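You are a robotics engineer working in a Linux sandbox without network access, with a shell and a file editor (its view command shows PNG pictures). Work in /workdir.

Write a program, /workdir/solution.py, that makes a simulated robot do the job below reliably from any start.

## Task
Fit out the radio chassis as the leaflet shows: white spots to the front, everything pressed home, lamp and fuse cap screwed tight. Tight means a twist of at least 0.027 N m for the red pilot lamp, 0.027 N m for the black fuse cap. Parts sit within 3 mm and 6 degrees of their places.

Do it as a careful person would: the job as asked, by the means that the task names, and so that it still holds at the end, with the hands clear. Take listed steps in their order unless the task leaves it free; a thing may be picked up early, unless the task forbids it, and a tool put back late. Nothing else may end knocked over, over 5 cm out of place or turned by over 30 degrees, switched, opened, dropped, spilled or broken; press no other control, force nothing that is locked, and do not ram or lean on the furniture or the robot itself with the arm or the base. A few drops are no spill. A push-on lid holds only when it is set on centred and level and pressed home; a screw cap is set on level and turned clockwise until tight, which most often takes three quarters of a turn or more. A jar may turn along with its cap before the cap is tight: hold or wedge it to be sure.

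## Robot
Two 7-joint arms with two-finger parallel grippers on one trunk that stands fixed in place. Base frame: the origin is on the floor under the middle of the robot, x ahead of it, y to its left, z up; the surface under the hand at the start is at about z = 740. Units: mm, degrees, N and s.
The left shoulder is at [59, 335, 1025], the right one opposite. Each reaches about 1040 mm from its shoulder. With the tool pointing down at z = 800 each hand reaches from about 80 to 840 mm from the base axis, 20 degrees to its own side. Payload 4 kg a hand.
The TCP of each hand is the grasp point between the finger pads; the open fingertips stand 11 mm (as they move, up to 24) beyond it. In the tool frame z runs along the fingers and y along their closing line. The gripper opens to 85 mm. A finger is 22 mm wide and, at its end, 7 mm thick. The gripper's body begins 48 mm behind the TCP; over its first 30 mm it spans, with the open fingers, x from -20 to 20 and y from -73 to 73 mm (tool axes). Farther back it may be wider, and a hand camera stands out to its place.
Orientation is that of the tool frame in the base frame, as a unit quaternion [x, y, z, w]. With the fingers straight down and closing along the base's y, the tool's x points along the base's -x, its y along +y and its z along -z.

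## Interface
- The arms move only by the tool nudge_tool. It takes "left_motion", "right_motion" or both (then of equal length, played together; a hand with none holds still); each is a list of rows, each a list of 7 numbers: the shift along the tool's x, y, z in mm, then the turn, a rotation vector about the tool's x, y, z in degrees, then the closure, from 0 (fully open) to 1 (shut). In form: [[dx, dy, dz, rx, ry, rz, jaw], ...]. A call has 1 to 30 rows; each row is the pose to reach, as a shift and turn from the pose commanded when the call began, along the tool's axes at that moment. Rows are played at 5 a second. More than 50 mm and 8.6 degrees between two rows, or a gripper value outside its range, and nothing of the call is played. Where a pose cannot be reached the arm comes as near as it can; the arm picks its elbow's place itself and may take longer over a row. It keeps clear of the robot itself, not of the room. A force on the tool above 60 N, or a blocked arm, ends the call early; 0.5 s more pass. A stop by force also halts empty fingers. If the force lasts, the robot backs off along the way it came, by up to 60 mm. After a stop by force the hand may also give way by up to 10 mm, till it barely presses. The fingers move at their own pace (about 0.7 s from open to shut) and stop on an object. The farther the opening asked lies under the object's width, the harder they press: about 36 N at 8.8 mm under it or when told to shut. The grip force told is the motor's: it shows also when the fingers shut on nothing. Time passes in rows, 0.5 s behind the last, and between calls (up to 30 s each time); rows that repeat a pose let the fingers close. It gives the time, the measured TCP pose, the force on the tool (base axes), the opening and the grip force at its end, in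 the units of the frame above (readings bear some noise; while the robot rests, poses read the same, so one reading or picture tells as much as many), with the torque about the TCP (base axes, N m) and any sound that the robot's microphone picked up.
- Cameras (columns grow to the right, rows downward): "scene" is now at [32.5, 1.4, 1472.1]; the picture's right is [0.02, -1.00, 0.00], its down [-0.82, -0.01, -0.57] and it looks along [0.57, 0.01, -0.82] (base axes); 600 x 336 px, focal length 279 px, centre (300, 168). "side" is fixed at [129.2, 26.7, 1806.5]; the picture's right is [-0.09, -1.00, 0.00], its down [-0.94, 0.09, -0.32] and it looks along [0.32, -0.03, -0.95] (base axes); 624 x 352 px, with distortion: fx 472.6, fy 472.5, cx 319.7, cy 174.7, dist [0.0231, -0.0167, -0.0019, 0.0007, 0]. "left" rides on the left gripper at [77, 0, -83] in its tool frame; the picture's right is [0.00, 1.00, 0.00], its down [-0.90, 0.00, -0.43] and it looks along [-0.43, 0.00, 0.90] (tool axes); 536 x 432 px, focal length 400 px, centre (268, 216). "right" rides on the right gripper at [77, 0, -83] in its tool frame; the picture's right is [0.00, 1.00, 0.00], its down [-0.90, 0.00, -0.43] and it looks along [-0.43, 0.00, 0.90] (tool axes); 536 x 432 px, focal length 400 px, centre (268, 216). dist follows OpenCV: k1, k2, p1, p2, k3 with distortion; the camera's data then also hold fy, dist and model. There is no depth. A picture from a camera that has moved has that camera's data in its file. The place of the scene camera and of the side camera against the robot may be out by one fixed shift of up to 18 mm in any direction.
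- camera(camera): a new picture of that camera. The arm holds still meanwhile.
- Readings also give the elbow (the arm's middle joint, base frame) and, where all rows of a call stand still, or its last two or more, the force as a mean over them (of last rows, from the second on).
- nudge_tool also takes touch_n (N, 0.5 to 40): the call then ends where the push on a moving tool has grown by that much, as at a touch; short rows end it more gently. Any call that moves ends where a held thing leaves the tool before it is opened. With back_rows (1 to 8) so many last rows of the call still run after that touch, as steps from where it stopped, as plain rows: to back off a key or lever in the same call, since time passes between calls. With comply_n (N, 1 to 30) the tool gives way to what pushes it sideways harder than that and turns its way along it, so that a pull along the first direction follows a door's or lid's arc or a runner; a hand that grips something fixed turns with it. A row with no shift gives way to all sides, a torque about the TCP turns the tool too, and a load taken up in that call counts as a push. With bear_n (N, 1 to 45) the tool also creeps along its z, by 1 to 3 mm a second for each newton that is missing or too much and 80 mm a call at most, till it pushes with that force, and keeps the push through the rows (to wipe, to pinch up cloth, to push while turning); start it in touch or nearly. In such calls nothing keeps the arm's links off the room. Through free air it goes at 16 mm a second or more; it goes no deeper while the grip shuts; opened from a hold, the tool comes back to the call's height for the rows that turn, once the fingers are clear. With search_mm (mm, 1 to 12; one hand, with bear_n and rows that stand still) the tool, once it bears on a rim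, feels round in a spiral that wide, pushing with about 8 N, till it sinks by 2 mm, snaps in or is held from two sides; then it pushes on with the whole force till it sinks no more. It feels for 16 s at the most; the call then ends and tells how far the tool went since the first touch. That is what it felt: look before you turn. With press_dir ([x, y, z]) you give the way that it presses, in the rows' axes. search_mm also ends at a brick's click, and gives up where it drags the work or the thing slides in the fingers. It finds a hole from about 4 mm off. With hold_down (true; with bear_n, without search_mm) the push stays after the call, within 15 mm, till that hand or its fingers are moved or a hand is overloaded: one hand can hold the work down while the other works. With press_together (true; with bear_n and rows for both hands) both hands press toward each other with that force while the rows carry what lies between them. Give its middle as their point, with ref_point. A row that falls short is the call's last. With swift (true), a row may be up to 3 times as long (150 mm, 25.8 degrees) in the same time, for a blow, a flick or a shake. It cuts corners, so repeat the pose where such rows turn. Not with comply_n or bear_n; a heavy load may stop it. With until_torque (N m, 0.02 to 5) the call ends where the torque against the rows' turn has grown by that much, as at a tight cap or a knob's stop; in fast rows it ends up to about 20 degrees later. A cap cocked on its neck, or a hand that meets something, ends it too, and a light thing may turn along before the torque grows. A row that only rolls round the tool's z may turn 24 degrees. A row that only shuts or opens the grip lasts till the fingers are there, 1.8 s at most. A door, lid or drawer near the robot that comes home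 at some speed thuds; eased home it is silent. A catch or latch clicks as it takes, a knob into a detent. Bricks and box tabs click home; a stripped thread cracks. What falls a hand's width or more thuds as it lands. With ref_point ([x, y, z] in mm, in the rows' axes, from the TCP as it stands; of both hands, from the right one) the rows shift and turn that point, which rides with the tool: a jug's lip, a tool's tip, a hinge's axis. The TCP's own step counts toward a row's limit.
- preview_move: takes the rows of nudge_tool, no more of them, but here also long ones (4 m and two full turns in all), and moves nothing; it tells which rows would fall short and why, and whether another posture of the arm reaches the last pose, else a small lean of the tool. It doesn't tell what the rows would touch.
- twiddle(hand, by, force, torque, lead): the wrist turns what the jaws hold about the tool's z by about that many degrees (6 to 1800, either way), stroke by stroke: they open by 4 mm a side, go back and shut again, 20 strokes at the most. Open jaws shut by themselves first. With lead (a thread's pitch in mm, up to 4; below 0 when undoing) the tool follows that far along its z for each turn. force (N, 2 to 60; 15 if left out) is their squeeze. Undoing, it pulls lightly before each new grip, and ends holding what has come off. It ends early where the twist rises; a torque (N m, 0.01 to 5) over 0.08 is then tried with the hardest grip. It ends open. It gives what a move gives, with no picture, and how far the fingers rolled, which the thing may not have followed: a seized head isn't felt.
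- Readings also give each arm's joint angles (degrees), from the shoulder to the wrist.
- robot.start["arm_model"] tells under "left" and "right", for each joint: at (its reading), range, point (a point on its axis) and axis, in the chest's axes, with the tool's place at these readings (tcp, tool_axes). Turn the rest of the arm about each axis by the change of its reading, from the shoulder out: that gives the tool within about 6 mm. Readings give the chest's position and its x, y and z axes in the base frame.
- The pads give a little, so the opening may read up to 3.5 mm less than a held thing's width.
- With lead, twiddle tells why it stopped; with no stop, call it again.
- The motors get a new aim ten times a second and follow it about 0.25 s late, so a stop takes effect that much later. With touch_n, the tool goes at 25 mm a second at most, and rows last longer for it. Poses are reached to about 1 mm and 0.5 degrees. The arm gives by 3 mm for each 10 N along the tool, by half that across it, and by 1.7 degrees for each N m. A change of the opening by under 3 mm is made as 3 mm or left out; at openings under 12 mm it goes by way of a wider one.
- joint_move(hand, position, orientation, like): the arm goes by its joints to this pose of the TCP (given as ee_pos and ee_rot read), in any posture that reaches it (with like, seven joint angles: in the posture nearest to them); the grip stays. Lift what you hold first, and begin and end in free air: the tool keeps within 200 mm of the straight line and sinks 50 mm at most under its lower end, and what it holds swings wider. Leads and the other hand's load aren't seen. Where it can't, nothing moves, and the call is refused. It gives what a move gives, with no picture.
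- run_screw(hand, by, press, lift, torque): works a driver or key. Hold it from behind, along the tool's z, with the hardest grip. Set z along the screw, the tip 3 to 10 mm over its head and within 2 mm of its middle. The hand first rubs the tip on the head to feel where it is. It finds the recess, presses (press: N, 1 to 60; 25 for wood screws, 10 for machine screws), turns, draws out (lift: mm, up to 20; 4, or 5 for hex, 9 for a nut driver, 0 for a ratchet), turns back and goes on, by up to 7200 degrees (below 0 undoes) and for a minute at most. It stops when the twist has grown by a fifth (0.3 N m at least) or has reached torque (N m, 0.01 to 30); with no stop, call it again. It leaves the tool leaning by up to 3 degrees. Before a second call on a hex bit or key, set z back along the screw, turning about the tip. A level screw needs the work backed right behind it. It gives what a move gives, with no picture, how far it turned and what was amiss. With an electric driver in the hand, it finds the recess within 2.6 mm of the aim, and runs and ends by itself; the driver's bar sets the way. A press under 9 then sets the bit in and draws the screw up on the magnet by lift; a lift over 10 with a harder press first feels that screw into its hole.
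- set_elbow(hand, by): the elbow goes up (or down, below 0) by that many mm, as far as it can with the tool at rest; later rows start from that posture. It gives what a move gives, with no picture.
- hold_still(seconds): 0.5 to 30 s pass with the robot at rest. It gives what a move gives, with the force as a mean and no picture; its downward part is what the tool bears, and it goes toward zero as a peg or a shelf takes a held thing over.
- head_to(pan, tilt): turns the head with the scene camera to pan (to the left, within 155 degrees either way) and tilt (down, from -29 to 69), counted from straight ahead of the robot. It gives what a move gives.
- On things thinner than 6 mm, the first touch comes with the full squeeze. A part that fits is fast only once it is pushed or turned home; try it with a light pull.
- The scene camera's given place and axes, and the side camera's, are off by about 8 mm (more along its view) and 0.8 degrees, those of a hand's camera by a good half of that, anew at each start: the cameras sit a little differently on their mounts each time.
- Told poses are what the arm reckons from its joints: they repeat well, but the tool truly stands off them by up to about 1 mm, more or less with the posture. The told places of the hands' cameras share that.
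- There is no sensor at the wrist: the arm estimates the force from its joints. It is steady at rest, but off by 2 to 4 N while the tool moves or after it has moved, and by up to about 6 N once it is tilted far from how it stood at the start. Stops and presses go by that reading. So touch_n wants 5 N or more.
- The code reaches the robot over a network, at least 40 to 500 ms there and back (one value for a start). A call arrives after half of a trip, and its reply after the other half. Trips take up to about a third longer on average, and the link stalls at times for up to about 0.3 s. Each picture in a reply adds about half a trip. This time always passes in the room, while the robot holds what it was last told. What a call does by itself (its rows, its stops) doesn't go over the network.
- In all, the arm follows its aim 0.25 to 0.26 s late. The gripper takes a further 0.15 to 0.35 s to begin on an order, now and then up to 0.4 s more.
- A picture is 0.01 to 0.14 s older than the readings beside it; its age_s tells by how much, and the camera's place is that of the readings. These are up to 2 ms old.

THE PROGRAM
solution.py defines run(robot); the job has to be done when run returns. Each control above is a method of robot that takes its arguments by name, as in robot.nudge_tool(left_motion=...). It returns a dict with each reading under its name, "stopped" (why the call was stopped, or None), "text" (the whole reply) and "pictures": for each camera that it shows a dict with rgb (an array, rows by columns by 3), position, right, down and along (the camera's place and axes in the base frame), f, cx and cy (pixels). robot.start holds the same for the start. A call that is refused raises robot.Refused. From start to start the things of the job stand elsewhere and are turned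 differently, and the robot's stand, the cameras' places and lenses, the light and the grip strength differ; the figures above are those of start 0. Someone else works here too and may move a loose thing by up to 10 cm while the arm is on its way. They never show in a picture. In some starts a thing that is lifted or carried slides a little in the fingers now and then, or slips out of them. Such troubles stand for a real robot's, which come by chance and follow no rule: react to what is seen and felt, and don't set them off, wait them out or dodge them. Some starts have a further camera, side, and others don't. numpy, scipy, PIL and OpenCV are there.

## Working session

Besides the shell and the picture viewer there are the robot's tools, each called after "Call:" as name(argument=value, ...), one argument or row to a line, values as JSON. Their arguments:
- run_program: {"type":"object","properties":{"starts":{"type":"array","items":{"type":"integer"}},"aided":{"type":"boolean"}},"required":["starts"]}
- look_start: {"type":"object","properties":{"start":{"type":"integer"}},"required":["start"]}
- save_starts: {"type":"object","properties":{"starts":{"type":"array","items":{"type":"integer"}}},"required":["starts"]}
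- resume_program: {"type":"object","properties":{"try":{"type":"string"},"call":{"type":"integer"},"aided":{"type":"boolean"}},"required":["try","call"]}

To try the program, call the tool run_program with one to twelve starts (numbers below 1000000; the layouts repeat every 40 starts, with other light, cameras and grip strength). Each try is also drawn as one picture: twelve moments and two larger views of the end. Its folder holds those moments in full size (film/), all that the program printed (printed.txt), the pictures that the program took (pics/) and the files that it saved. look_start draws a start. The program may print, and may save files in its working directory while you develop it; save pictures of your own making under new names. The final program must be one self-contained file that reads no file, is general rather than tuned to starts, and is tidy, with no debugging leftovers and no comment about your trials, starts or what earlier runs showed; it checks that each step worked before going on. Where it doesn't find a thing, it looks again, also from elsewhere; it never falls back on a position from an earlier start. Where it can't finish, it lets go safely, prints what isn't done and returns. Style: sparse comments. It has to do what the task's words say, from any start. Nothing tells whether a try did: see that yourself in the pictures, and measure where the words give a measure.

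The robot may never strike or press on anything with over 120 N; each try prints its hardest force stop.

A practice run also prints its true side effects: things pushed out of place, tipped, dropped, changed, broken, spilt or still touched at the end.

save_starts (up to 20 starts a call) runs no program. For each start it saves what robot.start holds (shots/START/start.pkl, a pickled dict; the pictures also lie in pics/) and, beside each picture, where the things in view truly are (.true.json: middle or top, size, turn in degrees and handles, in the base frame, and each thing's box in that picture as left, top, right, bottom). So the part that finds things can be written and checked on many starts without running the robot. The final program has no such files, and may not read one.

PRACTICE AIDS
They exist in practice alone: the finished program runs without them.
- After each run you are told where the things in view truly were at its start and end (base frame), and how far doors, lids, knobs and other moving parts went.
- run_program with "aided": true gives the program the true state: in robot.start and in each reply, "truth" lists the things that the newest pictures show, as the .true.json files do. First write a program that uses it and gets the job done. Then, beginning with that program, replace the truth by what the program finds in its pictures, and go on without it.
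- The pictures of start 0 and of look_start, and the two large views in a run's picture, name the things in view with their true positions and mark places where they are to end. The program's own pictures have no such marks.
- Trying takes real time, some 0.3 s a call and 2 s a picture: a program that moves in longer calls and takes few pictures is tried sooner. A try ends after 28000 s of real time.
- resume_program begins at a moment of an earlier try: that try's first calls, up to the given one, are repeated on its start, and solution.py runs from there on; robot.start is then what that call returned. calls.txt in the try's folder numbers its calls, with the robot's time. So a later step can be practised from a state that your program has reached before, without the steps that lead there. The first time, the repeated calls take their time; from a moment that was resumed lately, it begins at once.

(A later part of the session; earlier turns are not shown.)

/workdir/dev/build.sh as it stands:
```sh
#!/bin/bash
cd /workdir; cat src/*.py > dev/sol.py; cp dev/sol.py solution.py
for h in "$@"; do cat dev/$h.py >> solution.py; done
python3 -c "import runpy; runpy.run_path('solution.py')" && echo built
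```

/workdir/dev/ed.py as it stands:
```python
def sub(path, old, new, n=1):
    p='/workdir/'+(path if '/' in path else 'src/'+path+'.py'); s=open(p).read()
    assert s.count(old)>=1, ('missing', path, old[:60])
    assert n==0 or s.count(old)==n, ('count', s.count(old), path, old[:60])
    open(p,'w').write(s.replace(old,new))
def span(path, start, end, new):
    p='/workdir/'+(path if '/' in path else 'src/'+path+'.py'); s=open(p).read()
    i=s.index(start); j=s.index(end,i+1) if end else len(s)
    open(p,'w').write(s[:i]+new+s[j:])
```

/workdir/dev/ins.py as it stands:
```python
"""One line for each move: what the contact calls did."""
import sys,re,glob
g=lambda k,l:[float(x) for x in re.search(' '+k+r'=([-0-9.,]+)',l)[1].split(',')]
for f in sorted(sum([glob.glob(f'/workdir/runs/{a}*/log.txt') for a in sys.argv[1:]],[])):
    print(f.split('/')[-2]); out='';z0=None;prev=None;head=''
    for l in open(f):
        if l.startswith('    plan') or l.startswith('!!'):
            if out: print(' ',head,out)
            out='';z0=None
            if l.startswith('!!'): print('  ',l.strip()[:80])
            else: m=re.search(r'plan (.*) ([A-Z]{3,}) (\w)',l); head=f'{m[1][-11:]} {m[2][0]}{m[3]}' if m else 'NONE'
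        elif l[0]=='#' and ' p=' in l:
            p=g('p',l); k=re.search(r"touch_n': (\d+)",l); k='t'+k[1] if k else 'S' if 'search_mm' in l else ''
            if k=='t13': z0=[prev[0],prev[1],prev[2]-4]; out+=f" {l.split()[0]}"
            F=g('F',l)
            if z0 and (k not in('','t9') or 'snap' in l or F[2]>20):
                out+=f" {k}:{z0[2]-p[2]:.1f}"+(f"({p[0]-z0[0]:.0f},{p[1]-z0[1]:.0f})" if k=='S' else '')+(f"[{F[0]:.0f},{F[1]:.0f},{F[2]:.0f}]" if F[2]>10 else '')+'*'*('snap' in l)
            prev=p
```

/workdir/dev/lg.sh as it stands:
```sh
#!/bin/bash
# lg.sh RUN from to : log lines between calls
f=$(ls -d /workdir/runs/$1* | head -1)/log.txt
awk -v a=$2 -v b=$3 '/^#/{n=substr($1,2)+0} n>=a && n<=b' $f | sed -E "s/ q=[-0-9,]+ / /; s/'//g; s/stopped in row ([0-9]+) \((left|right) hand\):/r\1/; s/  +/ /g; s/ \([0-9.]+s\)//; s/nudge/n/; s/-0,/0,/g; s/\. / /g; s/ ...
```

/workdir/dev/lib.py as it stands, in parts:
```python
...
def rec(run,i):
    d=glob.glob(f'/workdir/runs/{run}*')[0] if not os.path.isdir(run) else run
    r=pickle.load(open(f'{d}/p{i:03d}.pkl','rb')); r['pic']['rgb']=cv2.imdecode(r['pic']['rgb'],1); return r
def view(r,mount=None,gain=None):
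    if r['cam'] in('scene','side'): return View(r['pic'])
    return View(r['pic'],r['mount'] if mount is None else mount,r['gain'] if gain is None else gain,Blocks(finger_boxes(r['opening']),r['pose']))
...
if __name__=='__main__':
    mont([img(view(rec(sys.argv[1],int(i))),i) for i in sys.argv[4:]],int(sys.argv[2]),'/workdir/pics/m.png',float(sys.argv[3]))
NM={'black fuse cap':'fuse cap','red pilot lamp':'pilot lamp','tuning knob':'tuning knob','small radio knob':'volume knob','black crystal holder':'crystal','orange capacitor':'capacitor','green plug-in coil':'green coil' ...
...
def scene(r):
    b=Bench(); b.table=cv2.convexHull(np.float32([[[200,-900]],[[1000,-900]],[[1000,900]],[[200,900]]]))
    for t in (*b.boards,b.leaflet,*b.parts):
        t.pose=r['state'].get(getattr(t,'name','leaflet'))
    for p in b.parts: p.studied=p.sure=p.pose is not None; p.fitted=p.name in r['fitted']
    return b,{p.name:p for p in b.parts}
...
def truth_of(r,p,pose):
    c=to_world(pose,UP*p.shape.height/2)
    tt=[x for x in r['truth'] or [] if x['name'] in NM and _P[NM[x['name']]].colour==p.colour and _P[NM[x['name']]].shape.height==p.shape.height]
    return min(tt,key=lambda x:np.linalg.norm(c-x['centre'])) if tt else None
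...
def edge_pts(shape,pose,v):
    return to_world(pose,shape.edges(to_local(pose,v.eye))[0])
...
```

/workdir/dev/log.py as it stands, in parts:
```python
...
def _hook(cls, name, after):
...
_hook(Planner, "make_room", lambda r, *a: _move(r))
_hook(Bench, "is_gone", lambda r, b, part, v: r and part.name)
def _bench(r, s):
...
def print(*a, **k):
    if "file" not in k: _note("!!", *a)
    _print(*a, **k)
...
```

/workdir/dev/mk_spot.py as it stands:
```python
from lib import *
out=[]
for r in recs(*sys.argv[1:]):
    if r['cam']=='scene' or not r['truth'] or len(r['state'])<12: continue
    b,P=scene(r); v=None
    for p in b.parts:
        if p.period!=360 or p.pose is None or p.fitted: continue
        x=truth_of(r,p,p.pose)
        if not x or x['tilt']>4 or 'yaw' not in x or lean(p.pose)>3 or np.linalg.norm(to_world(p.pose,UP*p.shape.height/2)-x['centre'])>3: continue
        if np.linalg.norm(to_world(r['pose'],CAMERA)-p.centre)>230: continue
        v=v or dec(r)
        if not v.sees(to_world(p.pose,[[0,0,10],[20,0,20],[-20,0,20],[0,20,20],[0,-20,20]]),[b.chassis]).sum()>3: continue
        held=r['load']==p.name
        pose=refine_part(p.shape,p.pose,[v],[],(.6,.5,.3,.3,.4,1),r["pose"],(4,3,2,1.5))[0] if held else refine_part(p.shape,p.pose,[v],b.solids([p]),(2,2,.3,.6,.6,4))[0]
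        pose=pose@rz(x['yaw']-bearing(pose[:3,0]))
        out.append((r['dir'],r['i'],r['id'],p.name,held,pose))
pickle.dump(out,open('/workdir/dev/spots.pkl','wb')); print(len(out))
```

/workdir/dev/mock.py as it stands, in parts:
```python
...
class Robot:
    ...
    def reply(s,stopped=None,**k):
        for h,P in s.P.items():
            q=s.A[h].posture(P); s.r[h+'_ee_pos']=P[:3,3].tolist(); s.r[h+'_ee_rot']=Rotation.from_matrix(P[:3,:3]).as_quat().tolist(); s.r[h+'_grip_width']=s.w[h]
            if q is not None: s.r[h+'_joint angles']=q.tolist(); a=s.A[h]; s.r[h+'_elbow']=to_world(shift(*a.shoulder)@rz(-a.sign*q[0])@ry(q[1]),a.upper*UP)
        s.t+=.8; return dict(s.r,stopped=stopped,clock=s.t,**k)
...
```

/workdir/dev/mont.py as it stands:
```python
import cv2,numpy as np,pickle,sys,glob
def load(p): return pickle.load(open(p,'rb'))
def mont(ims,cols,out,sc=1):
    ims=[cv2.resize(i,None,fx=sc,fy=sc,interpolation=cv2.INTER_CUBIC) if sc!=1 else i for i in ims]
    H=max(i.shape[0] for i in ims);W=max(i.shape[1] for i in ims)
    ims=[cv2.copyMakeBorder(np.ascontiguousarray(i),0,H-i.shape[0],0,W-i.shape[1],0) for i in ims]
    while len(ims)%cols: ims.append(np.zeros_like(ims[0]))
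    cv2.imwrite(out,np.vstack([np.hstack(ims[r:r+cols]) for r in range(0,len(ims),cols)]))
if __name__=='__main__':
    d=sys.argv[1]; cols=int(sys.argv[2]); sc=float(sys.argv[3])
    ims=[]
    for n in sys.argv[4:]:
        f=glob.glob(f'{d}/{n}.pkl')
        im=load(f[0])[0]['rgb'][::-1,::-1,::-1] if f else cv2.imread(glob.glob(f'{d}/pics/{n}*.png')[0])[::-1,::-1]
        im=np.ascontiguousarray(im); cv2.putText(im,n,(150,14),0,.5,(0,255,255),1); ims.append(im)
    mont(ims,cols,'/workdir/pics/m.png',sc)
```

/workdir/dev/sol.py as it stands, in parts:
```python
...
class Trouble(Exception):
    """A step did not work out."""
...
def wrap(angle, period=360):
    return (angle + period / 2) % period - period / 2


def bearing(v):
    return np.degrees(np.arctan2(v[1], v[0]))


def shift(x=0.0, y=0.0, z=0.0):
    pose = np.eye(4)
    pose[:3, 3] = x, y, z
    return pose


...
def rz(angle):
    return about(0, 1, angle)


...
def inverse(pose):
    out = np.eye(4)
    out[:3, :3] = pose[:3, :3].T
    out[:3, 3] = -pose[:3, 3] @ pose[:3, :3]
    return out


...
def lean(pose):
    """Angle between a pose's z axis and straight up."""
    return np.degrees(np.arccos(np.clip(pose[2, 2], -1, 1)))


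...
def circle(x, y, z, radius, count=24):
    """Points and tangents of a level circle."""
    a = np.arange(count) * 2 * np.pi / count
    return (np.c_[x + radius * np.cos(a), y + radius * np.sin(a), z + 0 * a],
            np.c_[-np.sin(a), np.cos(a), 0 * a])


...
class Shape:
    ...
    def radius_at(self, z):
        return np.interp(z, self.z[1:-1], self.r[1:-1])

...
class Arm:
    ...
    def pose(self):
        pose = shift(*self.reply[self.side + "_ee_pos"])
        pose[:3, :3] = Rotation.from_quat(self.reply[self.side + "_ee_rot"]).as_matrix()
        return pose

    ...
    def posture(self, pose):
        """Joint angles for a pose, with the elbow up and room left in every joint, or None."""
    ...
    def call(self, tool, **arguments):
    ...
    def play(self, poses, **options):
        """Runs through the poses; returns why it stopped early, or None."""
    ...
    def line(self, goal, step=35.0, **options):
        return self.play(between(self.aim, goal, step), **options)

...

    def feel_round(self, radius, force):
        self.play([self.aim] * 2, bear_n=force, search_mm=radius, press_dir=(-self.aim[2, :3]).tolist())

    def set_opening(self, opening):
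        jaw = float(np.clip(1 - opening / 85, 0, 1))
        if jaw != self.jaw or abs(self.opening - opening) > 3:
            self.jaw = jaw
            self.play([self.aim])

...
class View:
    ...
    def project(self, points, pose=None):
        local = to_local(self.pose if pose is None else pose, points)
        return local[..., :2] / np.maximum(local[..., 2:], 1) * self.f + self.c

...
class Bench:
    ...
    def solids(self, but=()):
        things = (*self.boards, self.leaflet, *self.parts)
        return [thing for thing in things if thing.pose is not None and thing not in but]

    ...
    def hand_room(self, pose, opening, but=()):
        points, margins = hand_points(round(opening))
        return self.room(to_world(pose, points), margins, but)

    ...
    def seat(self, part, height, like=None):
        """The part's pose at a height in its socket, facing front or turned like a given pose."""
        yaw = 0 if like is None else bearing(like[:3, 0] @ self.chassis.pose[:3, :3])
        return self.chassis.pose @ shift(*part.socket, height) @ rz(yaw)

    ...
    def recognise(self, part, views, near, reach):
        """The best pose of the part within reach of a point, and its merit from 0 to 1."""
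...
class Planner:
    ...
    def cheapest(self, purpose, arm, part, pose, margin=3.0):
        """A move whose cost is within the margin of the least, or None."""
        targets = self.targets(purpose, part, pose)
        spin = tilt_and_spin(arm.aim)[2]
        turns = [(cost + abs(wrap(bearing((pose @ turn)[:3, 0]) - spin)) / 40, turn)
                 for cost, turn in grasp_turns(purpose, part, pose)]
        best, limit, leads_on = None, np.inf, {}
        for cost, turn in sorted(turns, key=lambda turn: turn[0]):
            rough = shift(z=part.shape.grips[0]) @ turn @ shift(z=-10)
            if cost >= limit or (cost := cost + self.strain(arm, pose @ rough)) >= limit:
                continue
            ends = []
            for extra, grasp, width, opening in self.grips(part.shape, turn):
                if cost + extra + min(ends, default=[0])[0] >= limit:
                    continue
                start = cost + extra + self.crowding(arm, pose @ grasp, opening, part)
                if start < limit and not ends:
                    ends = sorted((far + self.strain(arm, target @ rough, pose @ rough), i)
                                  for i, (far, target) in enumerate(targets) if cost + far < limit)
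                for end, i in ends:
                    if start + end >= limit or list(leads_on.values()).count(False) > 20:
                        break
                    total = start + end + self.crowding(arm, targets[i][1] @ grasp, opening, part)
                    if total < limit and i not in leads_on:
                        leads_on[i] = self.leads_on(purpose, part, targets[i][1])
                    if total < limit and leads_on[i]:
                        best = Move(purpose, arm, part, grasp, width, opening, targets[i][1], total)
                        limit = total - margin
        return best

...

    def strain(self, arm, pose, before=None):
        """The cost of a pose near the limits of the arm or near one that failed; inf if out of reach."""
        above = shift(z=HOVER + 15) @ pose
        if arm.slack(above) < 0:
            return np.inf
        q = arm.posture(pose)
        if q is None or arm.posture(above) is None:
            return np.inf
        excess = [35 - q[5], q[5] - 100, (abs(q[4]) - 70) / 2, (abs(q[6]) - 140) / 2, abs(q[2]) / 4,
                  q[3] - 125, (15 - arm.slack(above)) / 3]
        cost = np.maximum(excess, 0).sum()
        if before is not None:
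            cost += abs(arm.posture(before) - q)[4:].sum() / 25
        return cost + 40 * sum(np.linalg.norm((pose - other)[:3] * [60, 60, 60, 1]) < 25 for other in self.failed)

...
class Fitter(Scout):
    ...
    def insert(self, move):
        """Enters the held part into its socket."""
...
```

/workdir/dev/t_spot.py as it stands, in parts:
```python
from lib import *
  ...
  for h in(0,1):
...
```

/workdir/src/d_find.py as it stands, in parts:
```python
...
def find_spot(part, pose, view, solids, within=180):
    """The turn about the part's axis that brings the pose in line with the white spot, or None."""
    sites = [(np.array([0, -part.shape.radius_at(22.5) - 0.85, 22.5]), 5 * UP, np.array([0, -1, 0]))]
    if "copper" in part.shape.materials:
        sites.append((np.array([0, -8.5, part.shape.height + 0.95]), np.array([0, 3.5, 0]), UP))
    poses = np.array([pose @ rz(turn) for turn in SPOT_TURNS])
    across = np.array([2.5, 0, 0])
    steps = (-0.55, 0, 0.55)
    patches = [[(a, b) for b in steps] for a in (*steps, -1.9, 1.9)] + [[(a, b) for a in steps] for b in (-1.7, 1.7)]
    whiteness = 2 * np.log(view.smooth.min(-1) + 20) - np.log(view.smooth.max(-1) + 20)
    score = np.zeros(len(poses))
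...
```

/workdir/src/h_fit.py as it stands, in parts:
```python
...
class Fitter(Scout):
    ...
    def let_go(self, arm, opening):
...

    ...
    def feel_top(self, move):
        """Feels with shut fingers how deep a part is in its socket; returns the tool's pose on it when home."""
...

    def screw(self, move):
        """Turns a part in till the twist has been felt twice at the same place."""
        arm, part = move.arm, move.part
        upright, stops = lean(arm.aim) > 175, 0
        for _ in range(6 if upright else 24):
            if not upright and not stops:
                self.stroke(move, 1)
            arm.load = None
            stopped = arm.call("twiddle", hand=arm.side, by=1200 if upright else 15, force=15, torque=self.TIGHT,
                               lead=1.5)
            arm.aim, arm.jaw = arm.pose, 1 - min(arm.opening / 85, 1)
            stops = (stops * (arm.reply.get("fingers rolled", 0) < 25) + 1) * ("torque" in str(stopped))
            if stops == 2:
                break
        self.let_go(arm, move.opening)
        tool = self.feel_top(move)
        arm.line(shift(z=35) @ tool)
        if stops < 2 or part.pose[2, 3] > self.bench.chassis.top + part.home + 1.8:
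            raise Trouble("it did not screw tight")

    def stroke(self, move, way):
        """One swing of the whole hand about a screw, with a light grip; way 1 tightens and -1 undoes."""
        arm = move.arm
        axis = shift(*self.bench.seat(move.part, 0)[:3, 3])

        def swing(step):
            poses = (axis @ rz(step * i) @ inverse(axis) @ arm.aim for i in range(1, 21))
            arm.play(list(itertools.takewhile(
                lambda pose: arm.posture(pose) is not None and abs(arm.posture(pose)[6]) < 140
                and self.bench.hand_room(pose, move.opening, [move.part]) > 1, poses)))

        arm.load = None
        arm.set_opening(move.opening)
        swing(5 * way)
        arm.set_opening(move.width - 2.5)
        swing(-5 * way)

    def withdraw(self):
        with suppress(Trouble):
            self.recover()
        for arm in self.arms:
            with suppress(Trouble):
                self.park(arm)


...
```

```bash
cd /workdir && cat > dev/held.py <<'E'
"""held.py RUN:PIC ... : the believed outline of the held part"""
from lib import *
I=[]
for a in sys.argv[1:]:
    run,i=a.split(':'); r=rec(run,int(i)); v=view(r); b,P=scene(r); p=P[r['load']]
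    im=np.clip(v.rgb[...,::-1]*1.25,0,255).astype(np.uint8).copy()
    for u in v.project(edge_pts(p.shape,p.pose,v)): cv2.circle(im,tuple(int(x) for x in u.round()),0,(0,255,0),2)
    im=np.ascontiguousarray(im[::-1,::-1][:, 118:418]); cv2.putText(im,a[-8:],(2,12),0,.4,(0,255,255),1); I.append(im)
mont(I,min(4,len(I)),'/workdir/pics/m.png',1)
E
cat /tmp/a | tr "'" '\n' | grep valve; python3 dev/ins.py 015 | grep -i "valve" | cut -c1-150;  python3 dev/held.py 015_start133:115 015_start133:118 015_start133:121 015_start133:132
```

```text
015_start133:115:clear valve
015_start133:118:grey valve
015_start133:121:gold valve
015_start133:132:red valve
  clear valve Fl  #386 t13:0.4 S:8.6(2,1) :13.8[1,3,26]*
  grey valve Fr  #407 t13:0.9 S:8.4(-4,-1) :14.2[-2,-1,28]*
   !! gold valve: it did not go all the way down
  gold valve Fl  #478 t13:8.3 :13.6[0,3,27]*
  red valve Fl  #503 t13:7.7 :13.0[2,0,25]*
  clear valve Fl  #440 t13:8.4 :13.8[1,1,28]*
  grey valve Fl  #478 t13:9.1 :14.8[-2,5,29]*
  gold valve Fl  #535 t13:8.3 :13.9[2,3,28]*
  red valve Fl  #553 t13:2.0 S:7.5(-3,-4) :14.5[-1,2,27]*
  clear valve Fl  #535 t13:-1.3 S:5.2(0,5) :12.8[-0,1,28]*
  grey valve Fl  #553 t13:0.2 S:8.1(1,0) :13.4[2,0,25]*
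  gold valve Fl  #574 t13:3.3 S:7.4(3,6) :16.3[-5,0,34]*
  red valve Fl  #628 t13:1.0 S:6.3(3,4) :12.7[0,1,27]*
  clear valve Fl  #429 t13:7.3 :12.8[1,0,26]*
  grey valve Fl  #447 t13:0.9 S:7.4(-2,-2) :13.7[-1,0,25]*
  gold valve Fl  #488 t13:8.2 :13.7[1,-0,25]*
  red valve Fl  #506 t13:0.8 S:8.8(-1,-0) :14.1[-0,1,26]*
```

View /workdir/pics/m.png

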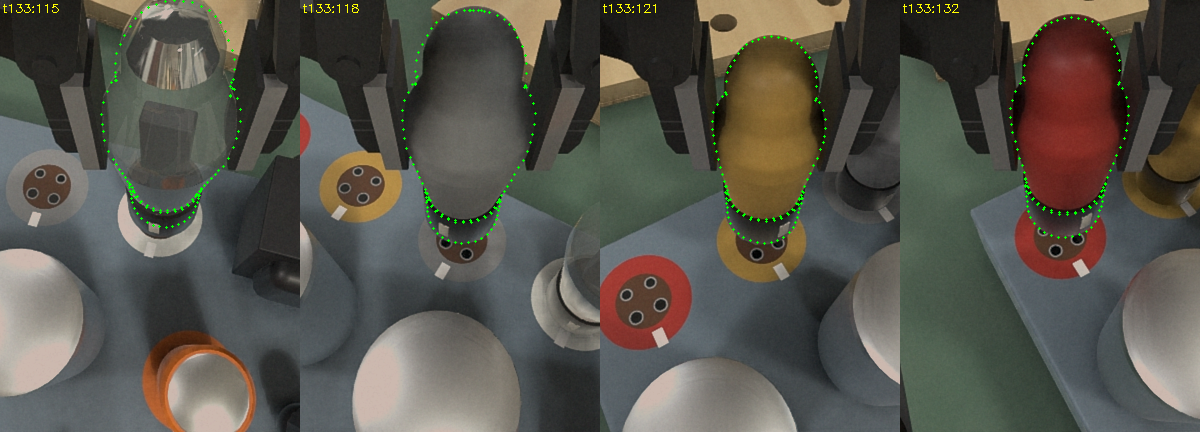

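```bash
cd /workdir && python3 - <<'E'
import sys; sys.path.insert(0,'/workdir/dev')
from ed import *
sub('d_find','np.array([0, -part.shape.radius_at(22.5) - 0.85, 22.5])','np.array([0, -part.shape.radius_at(24.7) - 0.85, 24.7])')
E
dev/build.sh log && python3 dev/mk_spot.py 015 && python3 dev/t_spot.py | cut -c1-1500
```

```text
built
153
capacitor 0 -39/64:-2.3 -17/62:-0.5 -0/67:-0.5 0/66:0.5 3/66:0.2
capacitor 1 -19/52:-1.8
coil 0 -163/75:0.1 -160/76:0.5 -157/58:0.4 -144/72:0.5 -144/72:0.6 -143/72:0.6 -142/72:0.3 -142/72:0.5 -142/72:0.5 -142/72:0.5 -142/72:0.3 -141/72:0.3 -96/78:0.7 -89/44:0.5 -67/17:- -61/83:0.4 -35/71:0.1 -35/72:0.2 -35/71:0.1 -35/71:0.3 -35/72:0.2 -35/71:0.3 -35/71:0.2 -35/72:0.5 -35/72:0.1 -31/65:-0.3 -8/71:0.5 -4/66:0.5 -3/67:0.8 -3/66:-0.3 -0/74:0.3 9/71:-0.3 12/65:0.0 14/74:0.3 15/74:0.4 15/74:0.2 15/74:-0.1 15/74:-0.0 15/65:0.3 16/74:0.2 16/74:0.6 16/75:0.8 16/66:-0.3 16/75:0.5 30/66:0.5 31/66:-0.4 34/63:0.4 38/62:0.0 46/66:-0.1 57/52:1.2 64/21:11.7 84/86:0.8 87/68:-0.5 91/65:-0.2 94/84:-0.4 138/61:-0.1 165/75:0.2 165/74:0.3 165/75:0.3 165/75:0.2 166/74:0.3 166/75:0.3 166/75:0.3 166/75:0.3 166/75:0.2
coil 1 -31/56:-0.7 10/57:-0.3 16/58:4.8 29/57:-0.8 30/58:-0.6 43/58:0.2 44/58:0.4 79/19:15.7 79/33:131.2
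valve 0 -73/65:- -61/40:- -56/62:-2.2 -55/63:-3.2 -36/17:-0.5 -35/68:-1.7 -34/60:-0.6 -34/68:-2.0 -32/56:-1.8 -27/46:-0.7 -27/77:- -24/81:- -23/62:-1.3 -10/57:-2.1 -2/62:-0.7 -2/63:-0.2 -2/45:-0.1 -0/74:-1.5 -0/62:0.3 1/51:-0.1 2/62:-0.5 7/44:0.7 8/64:0.2 11/69:0.3 17/62:-0.1 27/69:0.5 30/68:-0.4 30/67:-0.1 30/69:-0.5 31/67:-0.9 35/41:1.1 38/56:0.8 43/55:0.1 55/58:0.8 70/24:- 70/63:-
valve 1 -35/61:- -35/60:0.0 11/62:1.2 26/62:- 27/60:0.9 29/61:-0.8 30/61:0.5 30/62:0.7
```

```bash
cd /workdir && python3 - <<'E'
import sys; sys.path.insert(0,'/workdir/dev')
from lib import *
for run,ids in (('015_start156',range(36,42)),('015_start133',range(32,38))):
    out=[]
    for i in ids:
        r=rec(run,i); v=view(r); b,P=scene(r); p=P['capacitor']; pose,m=b.recognise(p,[v],p.centre,130); t=find_spot(p,pose,v,b.solids([p]))
        out.append(None if t is None else round(wrap(bearing(pose[:3,0])+t),1))
    print(run,out,truth_of(r,p,pose))
E
grep -n "plan fuse" runs/015_start142*/log.txt | head -3 | cut -c1-200;  n=$(grep -n "plan fuse" runs/015_start142*/log.txt | head -1 | cut -d: -f1); sed -n "$((n+8)),+30p" runs/015_start142*/log.txt | sed -E "s/'//g" | cut -c1-200
```

```text
015_start156 [None, None, None, np.float64(-56.1), None, None] {'name': 'orange capacitor', 'centre': [638.0, 214.0, 782.0], 'size': [30.0, 30.0, 73.0], 'yaw': -57.0, 'tilt': 0, 'foot_top_z': [746.0, 819.0]}
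015_start133 [np.float64(-103.9), None, None, np.float64(-101.4), None, None] {'name': 'orange capacitor', 'centre': [602.0, 89.0, 782.0], 'size': [30.0, 30.0, 73.0], 'yaw': -104.0, 'tilt': 0, 'foot_top_z': [746.0, 819.0]}
95:    plan fuse cap FIT right cost=62 w=18/30 tips=[-1.  2. 17.] from [ 647. -354.  789.][ 21.   8. -68.] to [788. -35. 836.][  18.  -13. -126.] (0.8s)
125:    plan fuse cap FIT right cost=53 w=18/30 tips=[-3.  5.  8.] from [791. -33. 830.][  18.  -13. -126.] to [791. -33. 827.][  18.  -13. -126.] (0.2s)
145:    plan fuse cap FIT right cost=52 w=18/30 tips=[-3.  5.  8.] from [791. -33. 830.][  18.  -13. -126.] to [791. -33. 827.][  18.  -13. -126.] (0.2s)
#76 t=211 r nudge12  p=787.9,-34.3,861.8 a=18,-13,-126 w=18.9 F=0,-1,1 q=21,65,14,36,-30,64,-132   
#77 PIC25 right
    load fuse cap foot moved [0. 0. 0.] turned [0. 0. 0.] err=[-0.1 -0.6  0.1] tilt=0/0 yaw=-66/-138.0
    board chassis [ 0.1 -0.4] -0.02 support=0.78 n=106
#78 t=212 r nudge1  p=787.9,-35.5,862.3 a=18,-13,-126 w=18.9 F=-2,0,0 q=20,65,14,36,-30,64,-132   
#79 t=213 r nudge1 {touch_n: 9} p=787.5,-35.4,847.6 a=18,-13,-126 w=18.9 F=0,-2,2 q=21,65,14,38,-30,62,-132   
#80 t=214 r nudge1  p=788.5,-36.4,849.3 a=18,-13,-126 w=18.9 F=2,-1,-1 q=20,65,14,37,-30,63,-132   
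#81 t=218 r nudge13 {touch_n: 13} p=788.5,-36.0,839.3 a=18,-13,-126 w=18.9 F=-1,1,3 q=20,66,14,38,-30,62,-131  stopped in row 13 (right hand): TOUCH 
#82 t=219 r nudge1  p=788.5,-36.0,839.3 a=18,-13,-126 w=29.7 F=-1,0,2 q=20,66,14,38,-30,62,-131   
#83 t=220 r nudge3  p=789.5,-37.2,838.7 a=21,-8,-110 w=29.7 F=-0,-1,1 q=16,72,10,24,-30,73,-118   
#84 t=222 r nudge1  p=790.1,-37.1,839.0 a=21,-8,-111 w=18.9 F=-0,-1,0 q=17,72,10,25,-30,73,-119   
#85 t=223 r nudge3  p=788.3,-36.0,839.0 a=19,-13,-125 w=18.9 F=0,-1,0 q=20,66,14,39,-30,61,-130   
#86 t=234 r twidd0 {by: 15, force: 15, torque: 0.06, lead: 1.5} p=788.4,-35.7,838.6 a=18,-13,-130 w=28.3 F=1,-0,1 q=21,66,15,38,-30,62,-136  the twist at the wrist rose to the torque asked for [2.0]
#87 t=245 r twidd0 {by: 15, force: 15, torque: 0.06, lead: 1.5} p=788.3,-35.6,838.7 a=17,-13,-134 w=28.3 F=-1,1,0 q=22,66,16,39,-31,61,-139  the twist at the wrist rose to the torque asked for [2.0]
#88 t=246 r nudge1  p=788.3,-35.6,838.9 a=17,-13,-134 w=28.3 F=-1,1,1 q=22,66,16,39,-31,61,-139   
#89 t=247 r nudge3  p=790.0,-38.4,888.9 a=17,-13,-134 w=28.3 F=-1,-0,-2 q=21,64,16,34,-30,68,-142   
#90 t=248 r nudge1  p=794.0,-29.8,873.9 a=17,-13,-134 w=28.3 F=0,0,-2 q=21,66,16,32,-30,67,-142   
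#91 t=250 r nudge1  p=794.0,-30.2,873.5 a=17,-13,-134 w=0.0 F=1,0,-2 q=21,66,16,32,-30,67,-142   
#92 t=252 r nudge11 {touch_n: 8} p=794.5,-30.3,851.8 a=17,-13,-134 w=0.0 F=1,-1,2 q=21,66,16,34,-30,64,-141  stopped in row 10 (right hand): TOUCH 
#93 t=253 r nudge1  p=793.8,-30.2,881.7 a=17,-13,-134 w=0.0 F=-1,1,-1 q=21,65,16,31,-30,68,-143   
!! fuse cap: it did not screw tight
#94 t=255 r nudge1  p=793.5,-29.7,883.1 a=17,-14,-134 w=20.0 F=-0,-1,-1 q=21,65,16,31,-30,68,-143   
    plan fuse cap FIT right cost=53 w=18/30 tips=[-3.  5.  8.] from [791. -33. 830.][  18.  -13. -126.] to [791. -33. 827.][  18.  -13. -126.] (0.2s)
#95 t=256 r nudge2  p=790.5,-32.5,880.3 a=19,-13,-126 w=29.9 F=-0,1,0 q=20,64,14,33,-30,67,-134   
#96 t=259 r nudge2 {touch_n: 9} p=790.5,-32.4,829.9 a=19,-13,-126 w=29.9 F=1,0,0 q=20,67,13,38,-30,61,-131   
#97 t=260 r nudge1  p=790.8,-32.8,830.0 a=18,-13,-126 w=18.9 F=1,-1,-1 q=20,66,14,38,-30,60,-132   
#98 t=262 r nudge1  p=790.8,-32.7,830.1 a=18,-13,-126 w=29.7 F=-0,-0,1 q=20,67,14,38,-30,60,-131   
#99 t=263 r nudge1  p=790.9,-32.7,830.0 a=18,-13,-126 w=18.9 F=-0,-0,2 q=20,67,14,38,-30,60,-131   
#100 t=264 r nudge3  p=791.4,-33.3,830.3 a=21,-8,-111 w=18.9 F=-1,2,0 q=17,73,10,23,-29,72,-120   
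#101 t=265 r nudge1  p=791.5,-33.3,830.5 a=21,-8,-111 w=29.7 F=-0,2,0 q=17,73,10,23,-29,72,-120   
#102 t=267 r nudge1  p=791.4,-33.3,830.3 a=21,-8,-111 w=18.9 F=-0,2,0 q=17,73,10,24,-29,72,-120   
```

```bash
cd /workdir && python3 - <<'E'
import sys; sys.path.insert(0,'/workdir/dev')
from ed import *
span('h_fit','    def screw(self, move):','    def withdraw(self):','''    def screw(self, move):
        arm, part = move.arm, move.part
        arm.load = None
        tight = self.twiddle(arm) if lean(arm.aim) > 175 else self.crank(move)
        self.let_go(arm, move.opening)
        tool = self.feel_top(move)
        arm.line(shift(z=35) @ tool)
        if not tight or part.pose[2, 3] > self.bench.chassis.top + part.home + 1.8:
            raise Trouble("it did not screw tight")

    def twiddle(self, arm):
        """Rolls an upright hand till the twist has been felt twice at the same place."""
        felt = False
        for _ in range(6):
            stopped = arm.call("twiddle", hand=arm.side, by=1200, force=15, torque=self.TIGHT, lead=1.5)
            arm.aim, arm.jaw = arm.pose, 1 - min(arm.opening / 85, 1)
            if felt and "torque" in str(stopped) and arm.reply.get("fingers rolled", 0) < 25:
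                return True
            felt = "torque" in str(stopped)
        return False

    def crank(self, move):
        """Swings a leaning hand till two strokes in a row end against the twist."""
        twists = (self.stroke(move, 1) for _ in range(30))
        return any(min(pair) > self.TIGHT for pair in itertools.pairwise(twists))

    def stroke(self, move, way):
        """Swings the whole hand about a screw with a light grip, way 1 to tighten and -1 to undo.

        Returns the twist that the fingers held at the end.
        """
        arm = move.arm
        axis = shift(*self.bench.seat(move.part, 0)[:3, 3])

        def swing(step):
            poses = (axis @ rz(step * i) @ inverse(axis) @ arm.aim for i in range(1, 21))
            arm.play(list(itertools.takewhile(
                lambda pose: arm.posture(pose) is not None and abs(arm.posture(pose)[6]) < 150
                and self.bench.hand_room(pose, move.opening, [move.part]) > 1, poses)))

        arm.load = None
        arm.set_opening(move.opening)
        swing(5 * way)
        arm.set_opening(move.width - 2.5)
        swing(-5 * way)
        held = arm.twist()
        arm.set_opening(move.opening)
        return held - arm.twist()

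''')
sub('b_arm','''    def feel_round(self''','''    def twist(self):
        """The torque on the resting fingertips about the vertical."""
        self.play([self.aim] * 4)
        return self.reply[self.side + "_moment"][2] - np.cross(18 * self.pose[:3, 2], self.force)[2] / 1000

    def feel_round(self''')
sub('f_plan','''self.strain(arm, target @ rough, pose @ rough), i)''','''self.strain(arm, target @ rough, pose @ rough, roll), i)''')
sub('f_plan','''        best, limit, leads_on = None, np.inf, {}
''','''        roll = 70 if part.kind == "screw" else 140
        best, limit, leads_on = None, np.inf, {}
''')
sub('f_plan','def strain(self, arm, pose, before=None):','def strain(self, arm, pose, before=None, roll=140):')
sub('f_plan','(abs(q[6]) - 140) / 2','(abs(q[6]) - roll) / 2')
sub('dev/log.py','_hook(Bench, "is_gone"','_hook(Fitter, "stroke", lambda r, *a: f"twist={r:.3f}")\n_hook(Bench, "is_gone"')
E
grep -n "def span" -A8 dev/ed.py; grep -c "def withdraw" src/h_fit.py; python3 --version; dev/build.sh screws log
```

```text
6:def span(path, start, end, new):
7-    p='/workdir/'+(path if '/' in path else 'src/'+path+'.py'); s=open(p).read()
8-    i=s.index(start); j=s.index(end,i+1) if end else len(s)
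9-    open(p,'w').write(s[:i]+new+s[j:])
1
Python 3.13.15
built
```

Call:
run_program(
  starts=[142,62],
  aided=true,
)

```text
start 142: the program ran to its end; ended at 373 s after 222 calls; force stops 0; side effects: none; picture: runs/016_start142/film.png
truly, at the start (base frame, mm): radio chassis middle [654.0, -38.0, 793.0], turned 9.0 degrees; black fuse cap middle [645.0, -346.0, 762.0], turned -80.0 degrees; red pilot lamp middle [631.0, -267.0, 764.0], turned -80.0 degrees; tuning knob middle [559.0, -321.0, 768.0], turned -80.0 degrees; small radio knob middle [545.0, -242.0, 768.0], turned -80.0 degrees; small radio knob middle [573.0, -399.0, 768.0], turned -80.0 degrees; black crystal holder middle [504.0, 529.0, 750.0], turned -28.0 degrees; orange capacitor middle [583.0, 251.0, 782.0], turned -83.0 degrees; green plug-in coil middle [444.0, 183.0, 754.0], turned -103.0 degrees; yellow plug-in coil middle [422.0, 264.0, 754.0], turned 20.0 degrees; blue plug-in coil middle [562.0, 430.0, 778.0], turned -83.0 degrees; screening can middle [713.0, -213.0, 791.0], turned -80.0 degrees; screening can middle [726.0, -292.0, 791.0], turned -80.0 degrees; screening can middle [740.0, -370.0, 791.0], turned -80.0 degrees; red radio valve middle [665.0, 321.0, 793.0], turned -83.0 degrees; gold radio valve middle [652.0, 440.0, 793.0], turned -83.0 degrees
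truly, at the end (base frame, mm): radio chassis middle [654.0, -38.0, 793.0], turned 8.0 degrees; black fuse cap middle [793.0, -29.0, 809.0], turned -145.0 degrees; red pilot lamp middle [631.0, -267.0, 764.0], turned -80.0 degrees; tuning knob middle [559.0, -321.0, 768.0], turned -80.0 degrees; small radio knob middle [545.0, -242.0, 768.0], turned -80.0 degrees; small radio knob middle [573.0, -399.0, 768.0], turned -80.0 degrees; black crystal holder middle [504.0, 529.0, 750.0], turned -28.0 degrees; orange capacitor middle [583.0, 251.0, 782.0], turned -83.0 degrees; green plug-in coil middle [444.0, 183.0, 754.0], turned -103.0 degrees; yellow plug-in coil middle [422.0, 264.0, 754.0], turned 20.0 degrees; blue plug-in coil middle [562.0, 430.0, 778.0], turned -83.0 degrees; screening can middle [713.0, -213.0, 791.0], turned -80.0 degrees; screening can middle [726.0, -292.0, 791.0], turned -80.0 degrees; screening can middle [740.0, -370.0, 791.0], turned -80.0 degrees; red radio valve middle [665.0, 321.0, 793.0], turned -83.0 degrees; gold radio valve middle [652.0, 440.0, 793.0], turned -83.0 degrees
fuse cap: it did not screw tight
Not done: pilot lamp, tuning knob, volume knob, tone knob, capacitor, crystal, blue coil, yellow coil, green coil, can over the green coil, can over the yellow coil, can over the blue coil, clear valve, grey valve, gold valve, red valve.
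real 444 cpu 5 pics 12

start 62: the program ran to its end; ended at 162 s after 83 calls; force stops 0; side effects: none; picture: runs/016_start62/film.png
truly, at the start (base frame, mm): radio chassis middle [654.0, -38.0, 793.0], turned 9.0 degrees; black fuse cap middle [645.0, -346.0, 762.0], turned -80.0 degrees; red pilot lamp middle [631.0, -267.0, 764.0], turned -80.0 degrees; tuning knob middle [559.0, -320.0, 768.0], turned -80.0 degrees; small radio knob middle [545.0, -242.0, 768.0], turned -80.0 degrees; small radio knob middle [573.0, -399.0, 768.0], turned -80.0 degrees; black crystal holder middle [504.0, 529.0, 750.0], turned -28.0 degrees; orange capacitor middle [583.0, 251.0, 782.0], turned -83.0 degrees; green plug-in coil middle [444.0, 183.0, 754.0], turned -103.0 degrees; yellow plug-in coil middle [422.0, 265.0, 754.0], turned 20.0 degrees; blue plug-in coil middle [562.0, 430.0, 778.0], turned -83.0 degrees; screening can middle [713.0, -213.0, 791.0], turned -80.0 degrees; screening can middle [727.0, -291.0, 791.0], turned -80.0 degrees; screening can middle [740.0, -370.0, 791.0], turned -80.0 degrees; red radio valve middle [665.0, 321.0, 793.0], turned -83.0 degrees; gold radio valve middle [652.0, 440.0, 793.0], turned -83.0 degrees
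truly, at the end (base frame, mm): radio chassis middle [654.0, -38.0, 793.0], turned 9.0 degrees; black fuse cap middle [793.0, -29.0, 810.0], turned 89.0 degrees; red pilot lamp middle [631.0, -267.0, 764.0], turned -80.0 degrees; tuning knob middle [559.0, -320.0, 768.0], turned -80.0 degrees; small radio knob middle [545.0, -242.0, 768.0], turned -80.0 degrees; small radio knob middle [573.0, -399.0, 768.0], turned -80.0 degrees; black crystal holder middle [504.0, 529.0, 750.0], turned -28.0 degrees; orange capacitor middle [583.0, 251.0, 782.0], turned -83.0 degrees; green plug-in coil middle [444.0, 183.0, 754.0], turned -103.0 degrees; yellow plug-in coil middle [422.0, 265.0, 754.0], turned 20.0 degrees; blue plug-in coil middle [562.0, 430.0, 778.0], turned -83.0 degrees; screening can middle [713.0, -213.0, 791.0], turned -80.0 degrees; screening can middle [726.0, -291.0, 791.0], turned -80.0 degrees; screening can middle [740.0, -370.0, 791.0], turned -80.0 degrees; red radio valve middle [665.0, 321.0, 793.0], turned -83.0 degrees; gold radio valve middle [652.0, 440.0, 793.0], turned -83.0 degrees
Not done: pilot lamp, tuning knob, volume knob, tone knob, capacitor, crystal, blue coil, yellow coil, green coil, can over the green coil, can over the yellow coil, can over the blue coil, clear valve, grey valve, gold valve, red valve.
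real 173 cpu 5 pics 12
```

```bash
cd /workdir && for r in 142 62; do f=$(ls -d runs/016_start$r)/log.txt; grep "plan fuse" $f | cut -c1-170; grep -E "twist=|!!" $f | sed -E 's/.*twist=//; s/ \(.*//' | cut -c1-40 | tr '\n' ' '; echo; done; dev/lg.sh 016_start62 28 40 | cut -c1-110; dev/lg.sh 016_start62 66 80 | cut -c1-110
```

```text
    plan fuse cap FIT right cost=64 w=18/30 tips=[ 1. -2. 17.] from [ 648. -354.  789.][ 20.  11. 118.] to [789. -35. 836.][ 18. -13.  54.] (0.6s)
    plan fuse cap FIT right cost=54 w=18/30 tips=[ 2. -6.  8.] from [791. -33. 829.][ 14. -18.  39.] to [791. -33. 827.][ 18. -13.  54.] (0.1s)
0.033 0.105 -0.233 0.008 0.283 0.197 !! fuse cap: it did not screw tight -0.282 0.131 0.035 0.024 0.008 0.048 0.089 -0.124 -0.158 0.030 -0.261 0.089 -0.079 -0.078 -0.060 0.042 -0.025 0.050 0.140 0.024 0.109 0.075 !! Not done: pilot lamp, tuning knob, vo !! real 444 cpu 5 pics 12 
    plan fuse cap FIT right cost=64 w=18/30 tips=[-2.  2. 17.] from [ 648. -352.  789.][ 18.  13. 125.] to [788. -35. 836.][ 18. -13.  53.] (0.6s)
-0.006 0.033 0.031 0.033 0.127 0.133 !! Not done: pilot lamp, tuning knob, vo !! real 173 cpu 5 pics 12 
#28 t=55 r n1 p=647.5,-351.9,838.8 a=18,13,125 w=29.7 F=0,0,1 
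#29 t=58 r n2 {touch_n: 9} p=647.7,-352.2,788.4 a=18,13,125 w=29.7 F=0,-1,1 
#30 t=59 r n1 p=647.7,-352.2,788.7 a=18,13,125 w=18.7 F=0,-1,1 
#31 t=60 r n3 p=647.4,-352.0,823.4 a=19,13,125 w=18.7 F=0,-2,-1 
#32 t=64 r n14 p=787.0,-35.2,862.0 a=18,-13,53 w=18.7 F=0,-1,2 
#33 PIC11 right
 load fuse cap foot moved [0 0 0] turned [0 0 0] err=[-1 0.4 -0.7] tilt=0/0 yaw=-82/-152.0
 board chassis [0.4 0.7] -0.04 support=0.46 n=56
#34 t=65 r n1 p=788.2,-34.3,862.4 a=18,-13,53 w=18.7 F=0,-1,1 
#35 t=66 r n1 {touch_n: 9} p=787.7,-35.3,848.4 a=18,-13,53 w=18.7 F=0,0,0 
#36 t=67 r n1 p=787.9,-33.8,849.0 a=18,-13,53 w=18.7 F=0,-1,0 
#37 t=70 r n13 {touch_n: 13} p=787.9,-34.5,839.1 a=18,-13,53 w=18.7 F=0,-1,2 r13 TOUCH 
#38 t=72 r n1 p=787.7,-33.4,838.9 a=18,-13,53 w=30.4 F=0,-2,-0 
#39 t=73 r n3 p=789.4,-34.8,838.3 a=21,-8,68 w=30.4 F=-1,0,1 
#40 t=74 r n1 p=789.8,-34.6,838.7 a=21,-8,68 w=18.7 F=-1,-1,1 
#66 t=131 r n4 p=785.9,-27.6,838.5 a=-5,-22,-11 w=18.7 F=0,-3,1 
#67 t=132 r n1 p=785.6,-26.3,838.6 a=-5,-22,-11 w=29.9 F=0,1,1 
#68 t=133 r n4 p=785.6,-26.5,838.5 a=-5,-22,-11 w=29.9 F=0,1,1 
 stroke twist=0.127
#69 t=137 r n16 p=789.3,-34.6,839.0 a=21,-8,69 w=29.9 F=0,-2,2 
#70 t=138 r n1 p=789.6,-34.9,838.7 a=21,-8,69 w=18.7 F=1,-2,2 
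#71 t=142 r n16 p=785.5,-27.7,838.4 a=-5,-22,-12 w=18.7 F=0,-2,2 
#72 t=143 r n4 p=785.5,-27.7,838.4 a=-5,-22,-12 w=18.7 F=0,-2,2 
#73 t=144 r n1 p=785.6,-26.3,839.7 a=-5,-22,-12 w=29.9 F=0,1,2 
#74 t=146 r n4 p=785.5,-26.5,839.4 a=-5,-22,-12 w=29.9 F=0,1,2 
 stroke twist=0.133
#75 t=147 r n3 p=785.6,-26.9,888.5 a=-5,-22,-12 w=29.9 F=1,1,0 
#76 t=148 r n1 p=793.2,-28.3,873.5 a=-5,-22,-12 w=29.9 F=1,0,2 
#77 t=150 r n1 p=793.0,-28.4,872.8 a=-5,-22,-12 w=0.0 F=1,-1,2 
#78 t=152 r n11 {touch_n: 8} p=793.1,-28.2,849.0 a=-5,-22,-12 w=0.0 F=0,0,4 r11 TOUCH 
#79 t=153 r n1 p=792.7,-30.8,881.0 a=-4,-22,-11 w=0.0 F=0,0,1 
#80 t=154 r n1 p=793.0,-31.2,880.4 a=-4,-22,-11 w=0.0 F=0,1,2 
```

```bash
cd /workdir && for f in runs/01[345]*/log.txt; do echo -n "${f:5:12}: "; grep -E "twidd|plan (fuse|pilot)" $f | sed -E 's/.*plan (....).*/|\1/; s/.*a=([-0-9]+,[-0-9]+),.*(torque asked|[a-z]+ [a-z]+)[^[]*\[([-0-9.]+)\]$/\3(\1)/' | cut -c1-30 | head -12 | tr '\n' ' '; echo; done; grep twidd runs/015_start153/log.txt | cut -c1-260 | head -3; grep -A9 "twidd" runs/015_start1{53,24,29,33,56}/log.txt | grep "touch_n': 8" | sed -E 's/.*p=([^ ]+).*F=([^ ]+).*/\1 \2/' | tr '\n' ';'
```

```text
014_start120: |pilo 709.0(-0,-1) 2.0(-0,-0) |fuse #80 t=274 r twidd0 {'by': 1200 2.0(2,-2) 2.0(2,-2) 
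014_start122: |pilo 717.0(1,-0) 2.0(1,-0) |fuse 706.0(0,-1) 3.0(0,-1) 
014_start123: |pilo 701.0(1,0) 1.0(1,0) |fuse 
015_start124: |pilo 709.0(-0,1) 3.0(-0,1) |fuse 706.0(0,-1) 2.0(0,-1) 
015_start129: |pilo 733.0(-1,0) 2.0(-0,0) |fuse 726.0(-0,1) 2.0(-0,1) 
015_start133: |pilo 723.0(-1,0) 2.0(-1,0) |fuse 715.0(-0,0) 2.0(-0,0) 
015_start142: |pilo 713.0(0,0) 2.0(0,0) |fuse 2.0(18,-13) 2.0(17,-13) |fuse 1.0(18,-13) 1.0(18,-14) |fuse 1.0(18,-14) 1.0(18,-14) 
015_start153: |pilo 710.0(0,-0) 2.0(0,-0) |fuse 713.0(0,-0) 2.0(0,-0) 
015_start156: |pilo 716.0(-0,0) 2.0(-0,0) |fuse 719.0(-1,-1) 2.0(-0,-0) 
#62 t=170 r twidd0 {'by': 1200, 'force': 15, 'torque': 0.06, 'lead': 1.5} p=472.9,-137.9,833.8 a=0,-0,-47 w=23.6 F=0,-1,-2 q=32,35,11,102,-9,44,-63  the twist at the wrist rose to the torque asked for [710.0]
#63 t=181 r twidd0 {'by': 1200, 'force': 15, 'torque': 0.06, 'lead': 1.5} p=473.0,-138.0,834.0 a=0,-0,-53 w=24.4 F=1,-1,-0 q=34,35,13,102,-11,44,-68  the twist at the wrist rose to the torque asked for [2.0]
#82 t=272 r twidd0 {'by': 1200, 'force': 15, 'torque': 0.06, 'lead': 1.5} p=531.5,-219.4,833.4 a=0,-0,-35 w=28.3 F=2,-0,-2 q=19,37,10,96,-9,47,-41  the twist at the wrist rose to the torque asked for [713.0]
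473.6,-139.3,850.8 1,-1,1;530.3,-218.9,845.9 1,1,2;516.2,-147.0,851.2 -0,-0,2;588.1,-214.0,846.3 -1,2,2;482.5,-53.6,850.7 -2,-1,2;527.2,-141.1,846.0 -1,-0,3;627.8,-235.5,851.5 -0,-1,0;713.8,-185.5,847.1 0,0,0;539.8,-74.6,850.8 -2,-1,1;588.5,-160.2,845.7 -2,-2,2;
```

```bash
cd /workdir && grep twidd runs/014_start120/log.txt | cut -c1-330 | sed -n 3,5p; grep -h "fuse cap middle" -o runs/014_start120/*.txt | head -1; cat dev/t_reach.py | head -40
```

```text
#80 t=274 r twidd0 {'by': 1200, 'force': 15, 'torque': 0.06, 'lead': 1.5} p=510.0,-183.7,840.9 a=3,-2,169 w=28.5 F=0,-0,-0 q=49,43,51,102,-44,55,-170   [970.0]
#81 t=295 r twidd0 {'by': 1200, 'force': 15, 'torque': 0.06, 'lead': 1.5} p=509.5,-183.7,841.2 a=2,-2,-20 w=28.5 F=0,1,-2 q=21,34,6,101,-8,43,-30  the twist at the wrist rose to the torque asked for [2.0]
#82 t=307 r twidd0 {'by': 1200, 'force': 15, 'torque': 0.06, 'lead': 1.5} p=509.3,-183.6,841.4 a=2,-2,-29 w=28.5 F=1,-1,-2 q=23,34,9,101,-10,43,-37  the twist at the wrist rose to the torque asked for [2.0]
from lib import *
for n in range(40):
    class R: start=pickle.load(open(f'/workdir/shots/{n}/start.pkl','rb'))
    T=json.load(open(glob.glob(f'/workdir/shots/{n}/pics/*scene.true.json')[0])); T=T if isinstance(T,list) else T['things']
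    c=[t for t in T if 'chassis' in t['name']][0]; b=Bench(); b.chassis.pose=shift(*c['centre'][:2],794)@rz(c['yaw'])
    out=[]
    for p in b.parts:
        best=99
        for s in('left','right'):
            a=Arm(R,s); g=to_world(b.seat(p,p.home),UP*p.shape.grips[0]); ax=unit(np.cross(UP,a.shoulder-g))
            for t in range(0,45):
                P=tool_pose(g,(*ax[:2]*t,0))@shift(z=-10)
                if a.slack(P)>0: best=min(best,t); break
        out.append(best)
    if max(out): print(n,np.round(c['centre'][:2]),c['yaw'],out)
```

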